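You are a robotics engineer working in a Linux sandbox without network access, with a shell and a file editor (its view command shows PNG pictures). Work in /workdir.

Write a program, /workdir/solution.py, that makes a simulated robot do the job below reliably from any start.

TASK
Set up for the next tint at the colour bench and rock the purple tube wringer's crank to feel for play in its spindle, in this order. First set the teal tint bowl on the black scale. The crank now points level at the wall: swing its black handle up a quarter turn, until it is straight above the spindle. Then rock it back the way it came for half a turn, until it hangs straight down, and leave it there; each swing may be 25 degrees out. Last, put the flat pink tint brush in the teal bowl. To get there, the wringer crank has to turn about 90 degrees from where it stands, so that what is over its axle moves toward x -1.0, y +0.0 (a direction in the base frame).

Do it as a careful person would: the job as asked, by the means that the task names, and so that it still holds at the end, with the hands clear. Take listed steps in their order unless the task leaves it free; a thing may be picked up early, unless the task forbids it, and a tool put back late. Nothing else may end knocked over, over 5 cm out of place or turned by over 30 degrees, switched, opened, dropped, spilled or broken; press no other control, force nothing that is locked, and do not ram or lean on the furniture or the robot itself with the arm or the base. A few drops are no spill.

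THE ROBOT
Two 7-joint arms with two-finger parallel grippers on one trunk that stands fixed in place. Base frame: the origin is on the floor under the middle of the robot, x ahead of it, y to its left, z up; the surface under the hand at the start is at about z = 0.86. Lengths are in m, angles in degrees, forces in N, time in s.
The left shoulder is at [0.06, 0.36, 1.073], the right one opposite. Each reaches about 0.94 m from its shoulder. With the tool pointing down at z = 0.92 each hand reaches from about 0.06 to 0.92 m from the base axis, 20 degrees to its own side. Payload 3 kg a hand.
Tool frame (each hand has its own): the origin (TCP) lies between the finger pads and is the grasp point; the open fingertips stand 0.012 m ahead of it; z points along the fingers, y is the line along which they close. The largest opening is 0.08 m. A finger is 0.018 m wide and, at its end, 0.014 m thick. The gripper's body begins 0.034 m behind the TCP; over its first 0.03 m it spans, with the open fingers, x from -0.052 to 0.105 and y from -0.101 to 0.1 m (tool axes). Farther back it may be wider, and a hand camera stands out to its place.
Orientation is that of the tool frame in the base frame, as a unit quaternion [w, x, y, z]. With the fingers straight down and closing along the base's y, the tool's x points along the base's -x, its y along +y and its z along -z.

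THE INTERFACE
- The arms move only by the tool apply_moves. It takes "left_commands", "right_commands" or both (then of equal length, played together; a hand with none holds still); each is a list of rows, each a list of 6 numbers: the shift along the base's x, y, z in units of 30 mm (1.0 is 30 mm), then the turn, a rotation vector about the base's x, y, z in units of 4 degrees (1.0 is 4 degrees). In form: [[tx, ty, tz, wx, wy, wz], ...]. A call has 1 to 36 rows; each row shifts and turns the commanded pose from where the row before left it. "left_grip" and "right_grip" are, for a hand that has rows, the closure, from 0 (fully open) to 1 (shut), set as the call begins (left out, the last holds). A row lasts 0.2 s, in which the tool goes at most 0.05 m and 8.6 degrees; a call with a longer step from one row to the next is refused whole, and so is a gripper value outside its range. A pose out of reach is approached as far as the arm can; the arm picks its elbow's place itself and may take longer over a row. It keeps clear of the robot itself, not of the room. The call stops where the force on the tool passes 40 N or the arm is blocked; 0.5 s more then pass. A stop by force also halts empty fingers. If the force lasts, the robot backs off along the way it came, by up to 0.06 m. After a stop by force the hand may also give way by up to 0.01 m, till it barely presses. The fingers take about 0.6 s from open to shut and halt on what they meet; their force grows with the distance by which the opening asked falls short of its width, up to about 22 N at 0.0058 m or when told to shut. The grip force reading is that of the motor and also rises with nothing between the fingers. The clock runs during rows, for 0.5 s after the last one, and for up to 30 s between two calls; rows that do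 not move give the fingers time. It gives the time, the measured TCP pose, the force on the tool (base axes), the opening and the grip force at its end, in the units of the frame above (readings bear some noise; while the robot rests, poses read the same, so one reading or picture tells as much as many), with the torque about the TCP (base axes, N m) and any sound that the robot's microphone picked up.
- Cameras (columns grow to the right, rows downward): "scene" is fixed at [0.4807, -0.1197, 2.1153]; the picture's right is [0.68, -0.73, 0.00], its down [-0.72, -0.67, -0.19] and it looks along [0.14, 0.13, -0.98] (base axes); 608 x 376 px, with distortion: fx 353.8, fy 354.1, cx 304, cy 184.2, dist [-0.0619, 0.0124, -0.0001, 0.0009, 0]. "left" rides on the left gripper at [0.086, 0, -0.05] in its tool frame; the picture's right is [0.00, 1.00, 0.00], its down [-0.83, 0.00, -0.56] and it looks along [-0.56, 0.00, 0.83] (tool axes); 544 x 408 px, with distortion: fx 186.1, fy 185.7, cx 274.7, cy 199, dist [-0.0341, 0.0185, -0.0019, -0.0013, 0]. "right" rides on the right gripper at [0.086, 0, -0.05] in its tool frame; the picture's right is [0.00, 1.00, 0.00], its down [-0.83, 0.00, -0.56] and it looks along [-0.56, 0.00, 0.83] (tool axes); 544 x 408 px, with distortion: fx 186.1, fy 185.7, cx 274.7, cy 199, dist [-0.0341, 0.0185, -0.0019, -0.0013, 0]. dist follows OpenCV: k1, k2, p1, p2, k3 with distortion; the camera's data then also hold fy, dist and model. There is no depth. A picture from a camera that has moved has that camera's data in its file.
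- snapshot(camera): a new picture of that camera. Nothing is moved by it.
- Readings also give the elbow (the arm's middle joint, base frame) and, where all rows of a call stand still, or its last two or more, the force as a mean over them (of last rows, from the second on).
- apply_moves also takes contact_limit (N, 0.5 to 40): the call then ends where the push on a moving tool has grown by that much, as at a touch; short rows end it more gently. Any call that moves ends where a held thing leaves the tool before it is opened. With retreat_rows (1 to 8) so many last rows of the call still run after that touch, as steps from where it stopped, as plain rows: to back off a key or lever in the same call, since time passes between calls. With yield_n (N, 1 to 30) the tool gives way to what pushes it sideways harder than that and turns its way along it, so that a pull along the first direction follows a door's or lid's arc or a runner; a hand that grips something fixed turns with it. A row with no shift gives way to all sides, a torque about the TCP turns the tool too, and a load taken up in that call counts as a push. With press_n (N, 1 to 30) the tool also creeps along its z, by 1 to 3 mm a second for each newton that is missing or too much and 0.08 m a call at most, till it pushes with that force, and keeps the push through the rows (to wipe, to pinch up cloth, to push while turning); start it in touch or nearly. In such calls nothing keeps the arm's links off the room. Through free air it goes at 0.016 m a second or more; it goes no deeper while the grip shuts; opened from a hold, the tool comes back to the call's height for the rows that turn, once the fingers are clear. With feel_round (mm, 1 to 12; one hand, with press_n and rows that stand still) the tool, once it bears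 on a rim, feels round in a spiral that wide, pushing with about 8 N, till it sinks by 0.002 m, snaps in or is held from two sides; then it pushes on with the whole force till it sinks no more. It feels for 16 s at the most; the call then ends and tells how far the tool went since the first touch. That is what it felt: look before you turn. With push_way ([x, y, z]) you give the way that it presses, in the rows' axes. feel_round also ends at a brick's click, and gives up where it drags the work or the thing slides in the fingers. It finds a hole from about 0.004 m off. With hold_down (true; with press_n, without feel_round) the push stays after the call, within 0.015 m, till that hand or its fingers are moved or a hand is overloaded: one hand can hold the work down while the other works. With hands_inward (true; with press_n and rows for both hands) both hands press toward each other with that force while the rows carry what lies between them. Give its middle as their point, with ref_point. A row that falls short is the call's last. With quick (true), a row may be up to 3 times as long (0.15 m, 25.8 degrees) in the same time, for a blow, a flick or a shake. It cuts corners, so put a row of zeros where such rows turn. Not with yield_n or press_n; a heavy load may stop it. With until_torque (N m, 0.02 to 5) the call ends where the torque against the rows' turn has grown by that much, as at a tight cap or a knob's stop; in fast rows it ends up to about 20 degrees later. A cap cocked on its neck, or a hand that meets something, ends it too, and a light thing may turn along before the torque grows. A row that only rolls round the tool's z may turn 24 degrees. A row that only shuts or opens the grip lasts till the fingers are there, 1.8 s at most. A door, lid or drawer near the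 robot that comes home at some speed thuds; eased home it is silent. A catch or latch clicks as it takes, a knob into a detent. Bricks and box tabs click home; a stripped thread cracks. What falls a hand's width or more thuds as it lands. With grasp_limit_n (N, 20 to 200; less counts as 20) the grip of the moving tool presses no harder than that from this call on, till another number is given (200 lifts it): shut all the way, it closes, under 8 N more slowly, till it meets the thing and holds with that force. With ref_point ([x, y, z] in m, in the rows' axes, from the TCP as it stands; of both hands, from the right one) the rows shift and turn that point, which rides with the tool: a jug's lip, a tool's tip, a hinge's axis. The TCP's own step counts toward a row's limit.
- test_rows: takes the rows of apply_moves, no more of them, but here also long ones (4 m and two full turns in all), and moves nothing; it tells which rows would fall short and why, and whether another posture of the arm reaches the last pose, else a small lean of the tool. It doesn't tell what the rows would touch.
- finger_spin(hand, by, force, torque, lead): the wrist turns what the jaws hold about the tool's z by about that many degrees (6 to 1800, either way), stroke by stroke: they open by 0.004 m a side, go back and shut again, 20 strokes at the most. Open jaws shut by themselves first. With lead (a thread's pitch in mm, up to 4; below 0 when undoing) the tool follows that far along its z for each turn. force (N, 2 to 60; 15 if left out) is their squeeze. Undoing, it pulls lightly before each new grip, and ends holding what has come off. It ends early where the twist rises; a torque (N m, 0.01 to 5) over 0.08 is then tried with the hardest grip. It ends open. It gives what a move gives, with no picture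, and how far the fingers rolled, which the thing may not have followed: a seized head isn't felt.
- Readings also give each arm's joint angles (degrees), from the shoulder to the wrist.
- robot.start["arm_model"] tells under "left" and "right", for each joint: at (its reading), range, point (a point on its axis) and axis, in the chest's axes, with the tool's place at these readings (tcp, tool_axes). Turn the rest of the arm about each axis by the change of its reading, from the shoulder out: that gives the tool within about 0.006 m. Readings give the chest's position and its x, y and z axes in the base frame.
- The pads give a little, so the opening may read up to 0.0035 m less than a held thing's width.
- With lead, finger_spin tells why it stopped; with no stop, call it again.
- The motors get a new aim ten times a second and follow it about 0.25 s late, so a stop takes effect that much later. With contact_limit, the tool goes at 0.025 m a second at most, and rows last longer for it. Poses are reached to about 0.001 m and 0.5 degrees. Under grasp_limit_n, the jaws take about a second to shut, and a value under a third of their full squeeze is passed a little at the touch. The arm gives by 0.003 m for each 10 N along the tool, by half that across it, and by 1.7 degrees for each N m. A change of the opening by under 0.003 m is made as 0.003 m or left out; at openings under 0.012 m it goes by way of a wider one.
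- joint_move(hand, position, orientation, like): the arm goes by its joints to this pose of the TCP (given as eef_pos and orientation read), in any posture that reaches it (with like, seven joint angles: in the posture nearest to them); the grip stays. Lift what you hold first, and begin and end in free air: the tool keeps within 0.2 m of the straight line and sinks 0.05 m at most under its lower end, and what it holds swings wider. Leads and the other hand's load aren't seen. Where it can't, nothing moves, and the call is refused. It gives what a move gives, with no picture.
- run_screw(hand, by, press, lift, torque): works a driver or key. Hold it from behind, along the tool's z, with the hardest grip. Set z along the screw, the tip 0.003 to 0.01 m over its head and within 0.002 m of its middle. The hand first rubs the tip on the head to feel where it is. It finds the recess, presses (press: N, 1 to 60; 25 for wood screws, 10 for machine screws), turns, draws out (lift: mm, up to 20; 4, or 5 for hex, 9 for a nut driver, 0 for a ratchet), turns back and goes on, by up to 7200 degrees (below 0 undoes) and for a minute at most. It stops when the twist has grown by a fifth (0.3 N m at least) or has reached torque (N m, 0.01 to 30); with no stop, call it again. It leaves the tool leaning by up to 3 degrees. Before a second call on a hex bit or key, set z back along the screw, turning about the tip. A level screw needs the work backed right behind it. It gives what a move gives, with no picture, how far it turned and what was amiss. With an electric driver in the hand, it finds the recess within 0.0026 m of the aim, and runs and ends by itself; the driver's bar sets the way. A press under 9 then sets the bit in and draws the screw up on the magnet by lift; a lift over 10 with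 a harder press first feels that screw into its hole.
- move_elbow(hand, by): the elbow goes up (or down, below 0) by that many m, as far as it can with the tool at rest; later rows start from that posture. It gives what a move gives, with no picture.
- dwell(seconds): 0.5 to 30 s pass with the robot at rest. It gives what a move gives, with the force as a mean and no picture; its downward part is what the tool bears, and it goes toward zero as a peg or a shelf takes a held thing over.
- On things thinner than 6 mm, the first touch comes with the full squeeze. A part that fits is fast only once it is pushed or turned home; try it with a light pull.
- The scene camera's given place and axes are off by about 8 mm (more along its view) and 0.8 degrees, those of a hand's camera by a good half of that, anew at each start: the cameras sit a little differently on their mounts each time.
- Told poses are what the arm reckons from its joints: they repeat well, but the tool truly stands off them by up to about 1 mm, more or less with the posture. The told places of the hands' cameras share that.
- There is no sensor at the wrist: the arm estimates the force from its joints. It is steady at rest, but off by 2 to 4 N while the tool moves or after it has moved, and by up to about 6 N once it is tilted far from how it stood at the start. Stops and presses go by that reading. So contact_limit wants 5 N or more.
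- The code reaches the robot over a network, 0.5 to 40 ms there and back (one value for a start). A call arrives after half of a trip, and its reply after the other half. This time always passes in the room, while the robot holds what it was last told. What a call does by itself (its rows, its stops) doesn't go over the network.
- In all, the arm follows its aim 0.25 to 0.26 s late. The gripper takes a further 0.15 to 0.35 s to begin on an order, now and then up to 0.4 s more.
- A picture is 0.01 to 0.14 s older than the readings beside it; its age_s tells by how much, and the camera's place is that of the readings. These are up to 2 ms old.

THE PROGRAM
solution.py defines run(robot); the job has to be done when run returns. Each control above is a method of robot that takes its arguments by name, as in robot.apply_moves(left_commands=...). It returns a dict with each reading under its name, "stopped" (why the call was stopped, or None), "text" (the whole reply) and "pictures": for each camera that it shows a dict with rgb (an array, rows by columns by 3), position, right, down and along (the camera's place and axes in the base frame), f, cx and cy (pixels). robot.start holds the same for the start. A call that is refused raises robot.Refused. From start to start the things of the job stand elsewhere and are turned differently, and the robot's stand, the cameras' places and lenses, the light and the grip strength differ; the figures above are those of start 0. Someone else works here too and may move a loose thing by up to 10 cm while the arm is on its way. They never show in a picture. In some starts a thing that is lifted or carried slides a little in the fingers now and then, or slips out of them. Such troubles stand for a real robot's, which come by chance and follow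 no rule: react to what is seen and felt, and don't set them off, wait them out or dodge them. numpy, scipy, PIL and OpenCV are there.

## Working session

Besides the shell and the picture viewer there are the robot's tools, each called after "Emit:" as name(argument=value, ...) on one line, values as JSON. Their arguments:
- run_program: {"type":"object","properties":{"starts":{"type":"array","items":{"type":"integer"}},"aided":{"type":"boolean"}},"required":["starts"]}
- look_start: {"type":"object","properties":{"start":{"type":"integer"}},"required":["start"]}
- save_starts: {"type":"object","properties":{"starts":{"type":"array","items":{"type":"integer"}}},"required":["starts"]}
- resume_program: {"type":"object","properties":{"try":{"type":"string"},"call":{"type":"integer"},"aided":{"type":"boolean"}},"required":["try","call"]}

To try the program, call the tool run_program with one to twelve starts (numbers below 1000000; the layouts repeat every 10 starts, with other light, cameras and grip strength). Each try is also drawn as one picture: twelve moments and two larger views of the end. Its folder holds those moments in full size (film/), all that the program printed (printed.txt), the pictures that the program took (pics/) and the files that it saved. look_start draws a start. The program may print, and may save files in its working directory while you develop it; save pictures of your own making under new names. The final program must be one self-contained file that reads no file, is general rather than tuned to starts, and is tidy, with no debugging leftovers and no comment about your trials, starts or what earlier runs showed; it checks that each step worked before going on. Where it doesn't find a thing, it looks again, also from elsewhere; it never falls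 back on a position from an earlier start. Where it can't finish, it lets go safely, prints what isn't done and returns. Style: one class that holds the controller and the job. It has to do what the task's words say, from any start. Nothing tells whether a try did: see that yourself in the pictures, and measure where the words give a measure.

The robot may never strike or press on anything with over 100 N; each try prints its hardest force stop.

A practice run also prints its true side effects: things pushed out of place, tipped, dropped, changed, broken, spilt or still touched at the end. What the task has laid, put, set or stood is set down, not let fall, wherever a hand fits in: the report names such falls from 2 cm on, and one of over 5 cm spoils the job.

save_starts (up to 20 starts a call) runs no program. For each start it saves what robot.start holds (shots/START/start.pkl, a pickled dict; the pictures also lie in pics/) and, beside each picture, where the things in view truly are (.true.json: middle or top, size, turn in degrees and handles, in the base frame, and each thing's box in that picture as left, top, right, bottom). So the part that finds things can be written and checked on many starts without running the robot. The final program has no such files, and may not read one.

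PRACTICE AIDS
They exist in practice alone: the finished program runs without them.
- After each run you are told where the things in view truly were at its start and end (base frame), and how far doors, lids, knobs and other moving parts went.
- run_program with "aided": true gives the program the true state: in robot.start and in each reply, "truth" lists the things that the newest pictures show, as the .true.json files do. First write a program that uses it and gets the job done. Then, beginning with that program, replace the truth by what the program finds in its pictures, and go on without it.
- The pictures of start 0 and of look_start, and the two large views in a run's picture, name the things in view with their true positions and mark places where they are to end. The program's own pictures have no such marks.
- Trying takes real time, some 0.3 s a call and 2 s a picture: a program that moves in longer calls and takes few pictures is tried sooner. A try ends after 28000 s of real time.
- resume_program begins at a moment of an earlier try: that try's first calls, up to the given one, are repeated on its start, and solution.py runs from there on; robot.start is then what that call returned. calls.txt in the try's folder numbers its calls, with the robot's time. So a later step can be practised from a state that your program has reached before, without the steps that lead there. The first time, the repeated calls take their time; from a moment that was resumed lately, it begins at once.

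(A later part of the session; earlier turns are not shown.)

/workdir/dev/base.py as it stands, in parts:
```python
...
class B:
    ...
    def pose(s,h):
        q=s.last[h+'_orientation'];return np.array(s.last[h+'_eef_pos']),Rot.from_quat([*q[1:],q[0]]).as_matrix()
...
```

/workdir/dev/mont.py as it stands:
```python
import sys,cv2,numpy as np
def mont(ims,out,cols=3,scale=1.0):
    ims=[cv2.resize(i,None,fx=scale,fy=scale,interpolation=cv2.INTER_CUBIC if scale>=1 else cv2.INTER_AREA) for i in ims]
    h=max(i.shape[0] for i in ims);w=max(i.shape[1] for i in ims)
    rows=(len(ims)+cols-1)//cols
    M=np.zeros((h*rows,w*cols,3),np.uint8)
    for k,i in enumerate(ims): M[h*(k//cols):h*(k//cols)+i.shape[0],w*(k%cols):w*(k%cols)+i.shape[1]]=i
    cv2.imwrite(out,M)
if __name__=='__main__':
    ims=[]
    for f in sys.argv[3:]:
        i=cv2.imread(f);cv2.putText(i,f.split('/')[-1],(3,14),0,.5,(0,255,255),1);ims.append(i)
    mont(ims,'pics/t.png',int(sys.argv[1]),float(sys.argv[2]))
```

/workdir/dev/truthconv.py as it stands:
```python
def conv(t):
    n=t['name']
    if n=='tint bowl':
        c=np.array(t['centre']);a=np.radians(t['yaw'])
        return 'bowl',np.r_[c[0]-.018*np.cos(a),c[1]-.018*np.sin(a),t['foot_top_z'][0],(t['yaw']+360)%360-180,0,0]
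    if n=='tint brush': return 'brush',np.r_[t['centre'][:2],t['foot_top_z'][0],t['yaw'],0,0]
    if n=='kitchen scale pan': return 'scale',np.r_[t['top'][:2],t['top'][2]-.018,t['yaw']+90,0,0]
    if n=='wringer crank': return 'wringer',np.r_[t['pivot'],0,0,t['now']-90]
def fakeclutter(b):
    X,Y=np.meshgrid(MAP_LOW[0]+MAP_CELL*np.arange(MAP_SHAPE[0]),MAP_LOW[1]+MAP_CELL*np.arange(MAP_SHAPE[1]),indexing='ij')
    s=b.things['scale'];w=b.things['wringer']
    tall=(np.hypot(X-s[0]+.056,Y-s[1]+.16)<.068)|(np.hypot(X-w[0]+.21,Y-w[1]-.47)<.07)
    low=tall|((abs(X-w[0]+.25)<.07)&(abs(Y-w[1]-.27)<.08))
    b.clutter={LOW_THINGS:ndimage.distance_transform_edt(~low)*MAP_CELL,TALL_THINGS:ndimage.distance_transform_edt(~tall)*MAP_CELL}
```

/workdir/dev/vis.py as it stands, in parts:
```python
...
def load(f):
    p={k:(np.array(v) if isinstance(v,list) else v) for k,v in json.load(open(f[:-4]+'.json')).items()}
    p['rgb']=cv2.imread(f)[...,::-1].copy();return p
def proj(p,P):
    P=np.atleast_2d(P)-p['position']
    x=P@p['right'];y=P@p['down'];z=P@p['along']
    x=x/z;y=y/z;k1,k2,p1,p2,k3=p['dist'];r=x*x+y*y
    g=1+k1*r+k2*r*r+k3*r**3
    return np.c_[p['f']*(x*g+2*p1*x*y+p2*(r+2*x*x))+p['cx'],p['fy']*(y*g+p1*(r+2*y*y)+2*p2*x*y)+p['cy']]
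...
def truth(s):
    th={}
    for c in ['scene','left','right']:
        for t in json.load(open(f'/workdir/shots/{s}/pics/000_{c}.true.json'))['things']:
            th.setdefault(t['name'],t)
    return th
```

View /workdir/pics/t1.png

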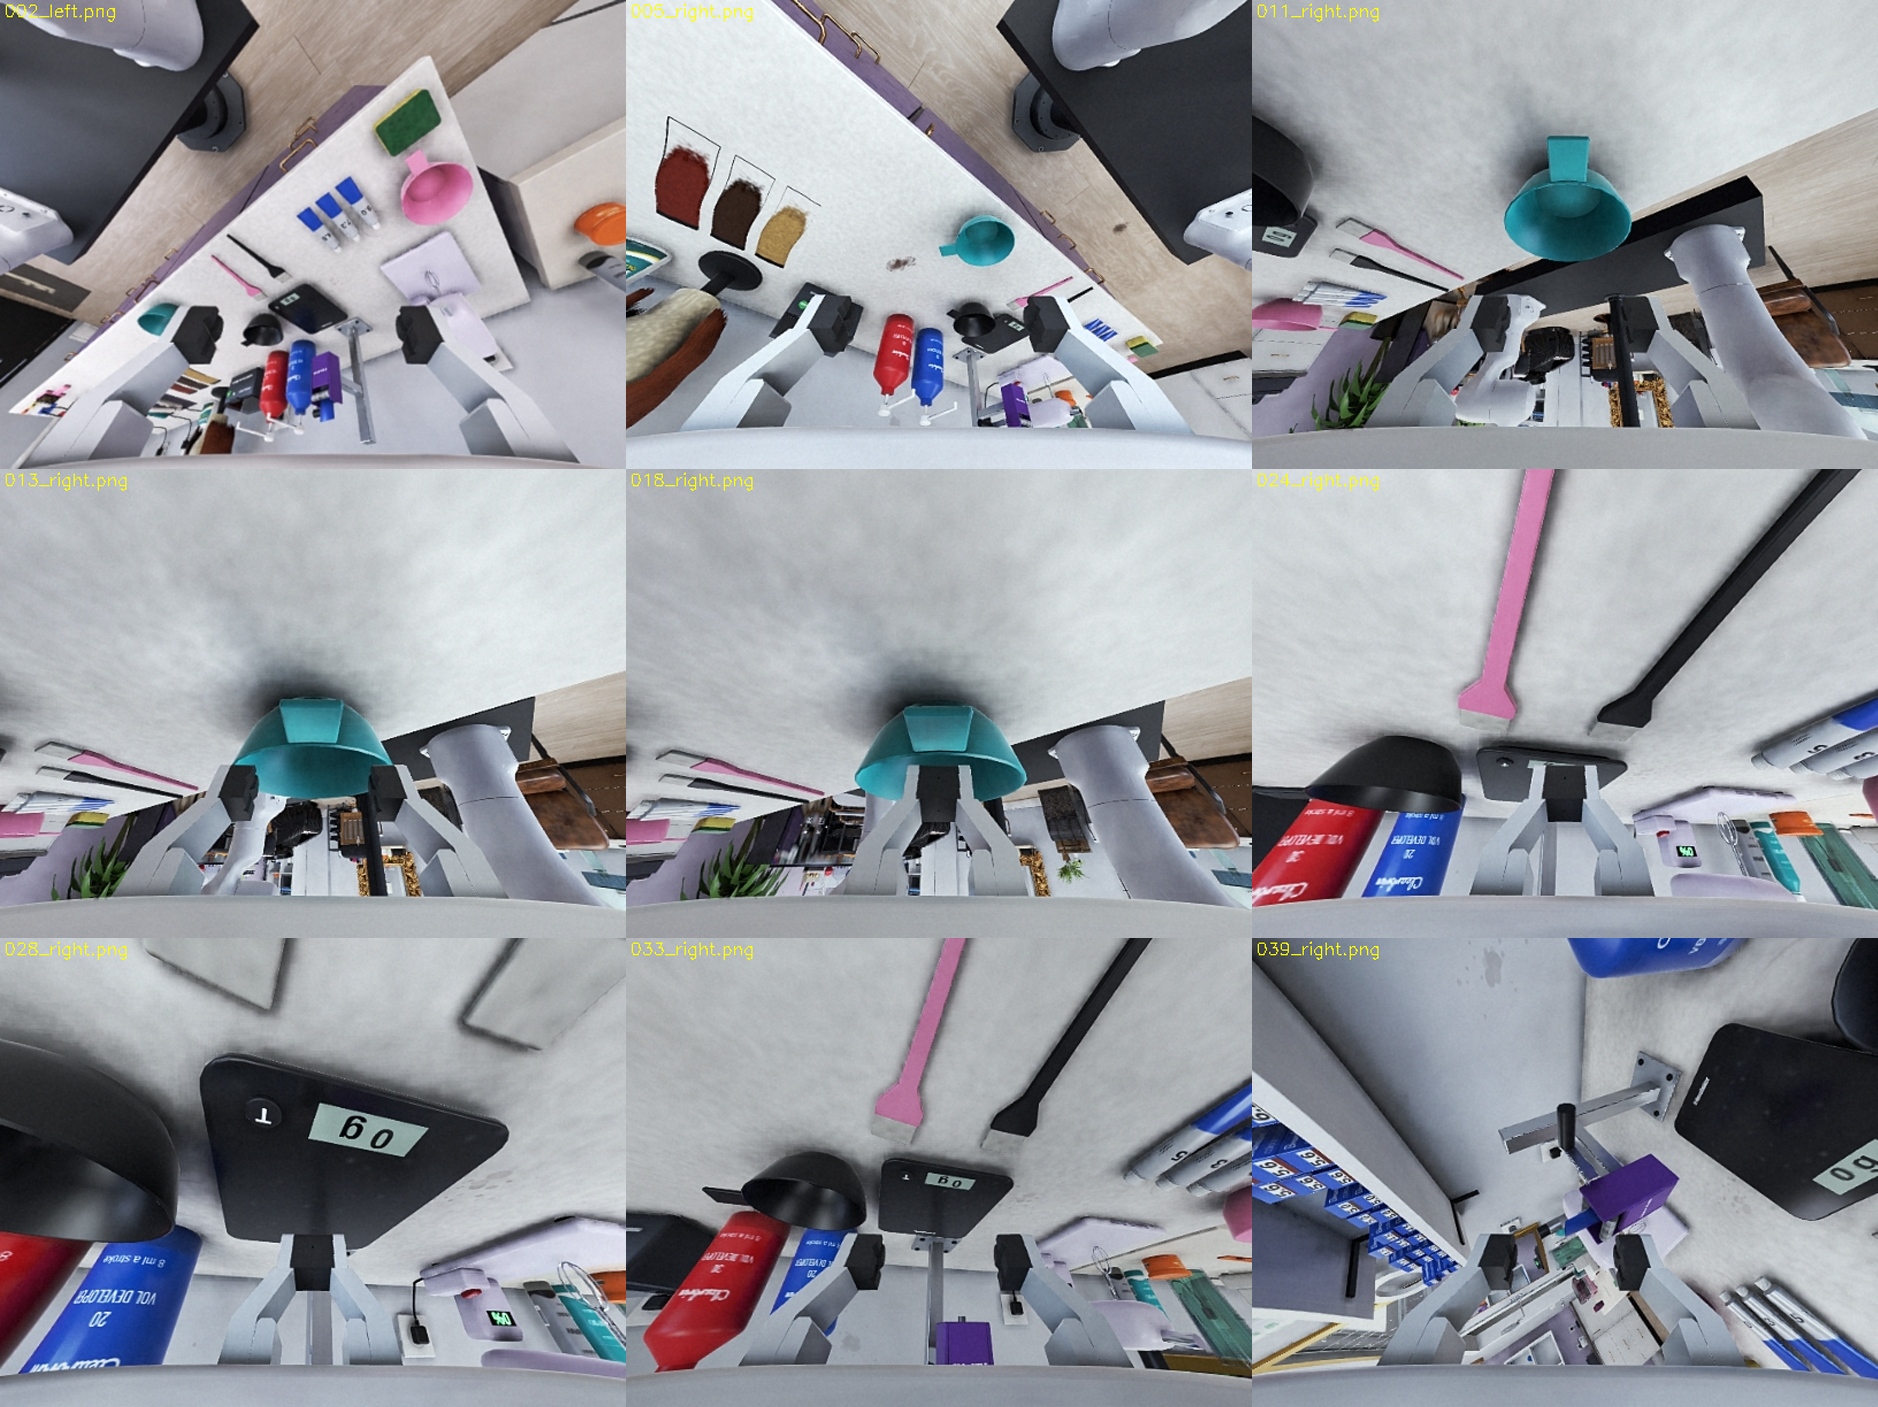

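View /workdir/pics/t.png

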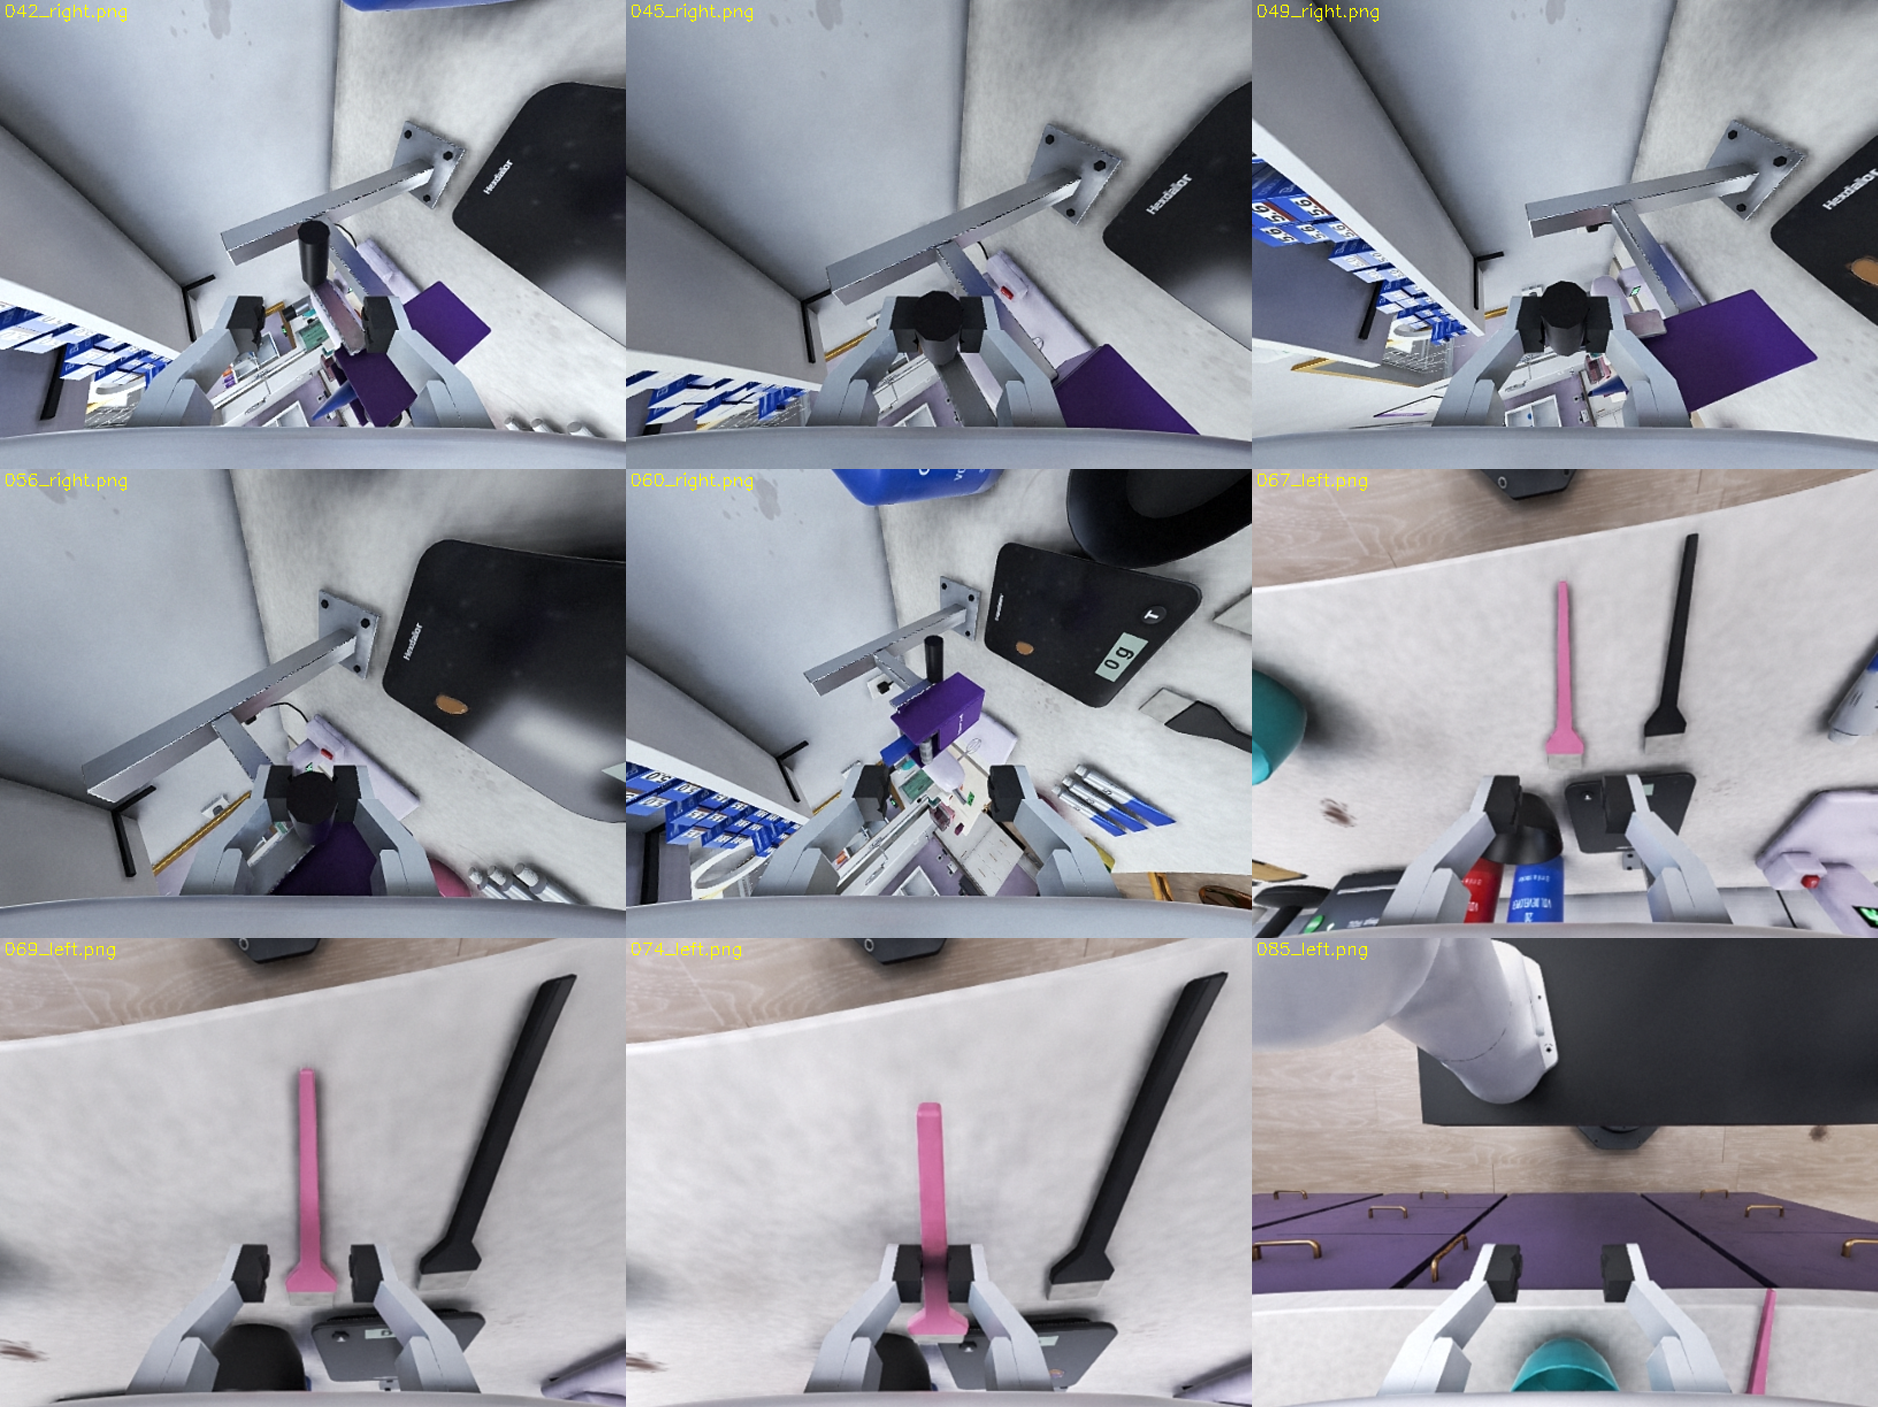

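```bash
cd /workdir; cat > dev/col.py <<'E'
import sys;sys.path.insert(0,'dev')
from vis import *
exec(open('dev/truthconv.py').read())
def wb(rgb):
    f=rgb.astype(np.float32);hi=f.max(2);lo=f.min(2)
    g=(hi-lo<0.2*hi)&(hi>np.percentile(hi,40))
    w=np.median(f[g],0);return f/w,w
def pl(pose,P):
    a=np.radians(pose[3]);R=np.array([[np.cos(a),-np.sin(a),0],[np.sin(a),np.cos(a),0],[0,0,1]]);return np.array(P)@R.T+pose[:3]
for s in range(20):
    T={}
    for n,t in truth(s).items():
        c=conv(t)
        if c:T[c[0]]=c[1]
    for cam in('scene','left','right'):
        p=load(f'shots/{s}/pics/000_{cam}.png');f,w=wb(p['rgb']);hsv=cv2.cvtColor(f,cv2.COLOR_RGB2HSV)
        o=f'{s:2d} {cam[0]} {w.astype(int)}'
        for n,P,h0,h1 in(('bowl',[(0,0,.03)],150,210),('brush',[(.055,0,.005)],300,355),('wringer',[(-.02,.03,-.04)],250,300)):
            if n not in T:continue
            u=proj(p,pl(T[n],P))[0].round().astype(int);r=12
            c=hsv[max(u[1]-r,0):u[1]+r,max(u[0]-r,0):u[0]+r].reshape(-1,3)
            c=c[(c[:,0]>h0)&(c[:,0]<h1)&(c[:,1]>.22)]
            if len(c)>8:o+=f' | {n[:2]} H{np.percentile(c[:,0],5):.0f}-{np.percentile(c[:,0],95):.0f} S{np.percentile(c[:,1],50):.2f}-{np.percentile(c[:,1],90):.2f} V{np.percentile(c[:,2],5):.2f}-{np.percentile(c[:,2],90):.2f}'
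            else:o+=' | '+' '*32
        print(o)
E
python3 dev/col.py | awk 'NR%2==1'; python3 - <<'E'
import pickle
s=pickle.load(open('/workdir/shots/3/start.pkl','rb'))
print({k:v for k,v in s['pictures']['left'].items() if k!='rgb'})
E
python3 dev/mont.py 3 1.15 shots/{1,2,5}/pics/000_left.png shots/{7,13,16}/pics/000_right.png
```

```text
 0 s [254 229 211] | bo H184-187 S0.64-0.86 V0.28-0.61 | br H327-334 S0.33-0.35 V0.93-1.00 | wr H258-274 S0.50-0.63 V0.22-0.77
 0 r [204 210 216] | bo H183-186 S0.73-0.84 V0.39-0.64 | br H329-334 S0.35-0.37 V0.84-1.08 | wr H258-264 S0.61-0.63 V0.46-0.74
 1 l [179 183 181] | bo H182-184 S0.78-0.84 V0.34-0.53 | br H334-341 S0.37-0.43 V0.82-1.05 | wr H258-267 S0.52-0.61 V0.32-0.69
 2 s [177 171 173] | bo H183-186 S0.74-0.89 V0.34-0.50 | br H333-340 S0.42-0.46 V0.75-1.01 | wr H254-266 S0.51-0.69 V0.13-0.94
 2 r [172 170 175] | bo H180-187 S0.77-0.87 V0.28-0.45 | br H332-339 S0.42-0.46 V0.71-1.02 | wr H261-266 S0.63-0.67 V0.28-0.81
 3 l [194 198 191] | bo H179-182 S0.71-0.85 V0.29-0.45 | br H335-345 S0.40-0.42 V0.82-1.01 | wr H261-267 S0.59-0.63 V0.22-0.71
 4 s [204 208 207] | bo H181-184 S0.54-0.92 V0.23-0.61 | br H328-333 S0.34-0.35 V0.94-1.06 | wr H251-261 S0.64-0.74 V0.14-0.70
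 4 r [221 223 223] | bo H179-183 S0.73-0.85 V0.35-0.60 | br H329-335 S0.36-0.38 V0.89-1.05 | wr H257-263 S0.60-0.62 V0.48-0.71
 5 l [204 183 169] | bo H172-179 S0.76-0.85 V0.30-0.57 | br H339-352 S0.39-0.43 V0.92-1.04 | wr H269-285 S0.56-0.61 V0.27-0.62
 6 s [237 227 220] | bo H184-186 S0.53-0.90 V0.22-0.59 | br H330-333 S0.36-0.39 V0.88-1.03 | wr H251-265 S0.49-0.85 V0.04-0.47
 6 r [210 213 214] | bo H181-184 S0.75-0.83 V0.33-0.54 | br H333-342 S0.39-0.41 V0.82-1.01 | wr H264-269 S0.55-0.61 V0.26-0.62
 7 l [188 187 180] | bo H182-186 S0.73-0.82 V0.32-0.49 | br H337-345 S0.45-0.47 V0.79-1.03 | wr H260-271 S0.56-0.63 V0.17-0.69
 8 s [219 213 210] | bo H182-185 S0.49-0.79 V0.39-0.65 | br H331-337 S0.34-0.36 V0.88-1.04 | wr H251-268 S0.53-0.68 V0.13-0.47
 8 r [239 231 222] | bo H181-183 S0.69-0.78 V0.37-0.56 | br H331-342 S0.35-0.37 V0.75-1.07 | wr H263-268 S0.58-0.63 V0.38-0.62
 9 l [172 164 163] | bo H182-185 S0.68-0.82 V0.33-0.50 | br H332-338 S0.41-0.45 V0.83-1.03 | wr H258-266 S0.63-0.66 V0.19-0.63
10 s [205 194 191] | bo H184-190 S0.53-0.87 V0.32-0.75 | br H327-333 S0.37-0.38 V0.81-1.03 | wr H251-268 S0.49-0.89 V0.09-0.51
10 r [209 198 189] | bo H182-184 S0.71-0.80 V0.40-0.58 | br H333-341 S0.39-0.42 V0.89-1.02 | wr H266-272 S0.61-0.63 V0.40-0.66
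11 l [216 213 197] | bo H178-184 S0.74-0.82 V0.32-0.51 | br H334-343 S0.38-0.42 V0.94-1.06 | wr H260-271 S0.51-0.58 V0.31-0.69
12 s [200 190 186] | bo H179-184 S0.69-0.90 V0.28-0.57 | br H333-340 S0.42-0.43 V0.91-1.07 | wr H256-268 S0.52-0.63 V0.17-0.71
12 r [190 183 180] | bo H181-184 S0.73-0.83 V0.29-0.49 | br H334-343 S0.40-0.42 V0.68-1.03 | wr H261-267 S0.62-0.64 V0.26-0.61
13 l [146 159 165] | bo H182-185 S0.84-0.90 V0.25-0.41 | br H334-342 S0.44-0.47 V0.79-1.02 | wr H254-264 S0.58-0.65 V0.34-0.79
14 s [185 189 203] | bo H185-188 S0.51-0.81 V0.42-0.65 | br H329-332 S0.40-0.43 V0.80-1.08 | wr H251-261 S0.62-0.77 V0.14-0.73
14 r [229 213 209] | bo H184-187 S0.70-0.73 V0.30-0.46 | br H328-332 S0.42-0.45 V0.82-0.94 | wr H258-264 S0.65-0.69 V0.49-0.71
15 l [180 171 166] | bo H181-184 S0.77-0.82 V0.33-0.54 | br H333-341 S0.42-0.45 V0.73-1.04 | wr H262-269 S0.62-0.65 V0.14-0.67
16 s [210 201 197] | bo H184-186 S0.85-0.92 V0.24-0.59 | br H327-330 S0.34-0.35 V0.95-1.07 | wr H251-270 S0.36-0.62 V0.12-0.62
16 r [205 198 192] | bo H183-185 S0.74-0.82 V0.36-0.59 | br H331-340 S0.35-0.36 V0.76-1.02 | wr H264-270 S0.61-0.63 V0.42-0.67
17 l [220 223 220] | bo H180-182 S0.71-0.77 V0.32-0.49 | br H330-342 S0.34-0.35 V0.74-1.08 | wr H257-265 S0.53-0.64 V0.41-0.85
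18 s [200 186 179] | bo H180-188 S0.53-0.84 V0.24-0.52 | br H332-342 S0.40-0.43 V0.82-1.04 | wr H251-271 S0.54-0.73 V0.13-0.47
18 r [219 205 190] | bo H182-184 S0.72-0.83 V0.29-0.45 | br H333-341 S0.42-0.44 V0.81-1.00 | wr H265-275 S0.56-0.59 V0.27-0.58
19 l [195 191 184] | bo H181-183 S0.69-0.77 V0.34-0.50 | br H334-342 S0.42-0.44 V0.75-1.00 | wr H260-267 S0.60-0.64 V0.21-0.67
{'position': array([0.3526, 0.2071, 1.4528]), 'right': array([-1.e-03,  1.e+00, -6.e-04]), 'down': array([0.827 , 0.0012, 0.5622]), 'along': array([ 5.622e-01,  1.000e-04, -8.270e-01]), 'f': 186.1, 'cx': 274.7, 'cy': 199.0, 'fy': 185.7, 'dist': array([-0.0341,  0.0185, -0.0019, -0.0013,  0.    ]), 'model': 'radial', 'age_s': 0.031}
```

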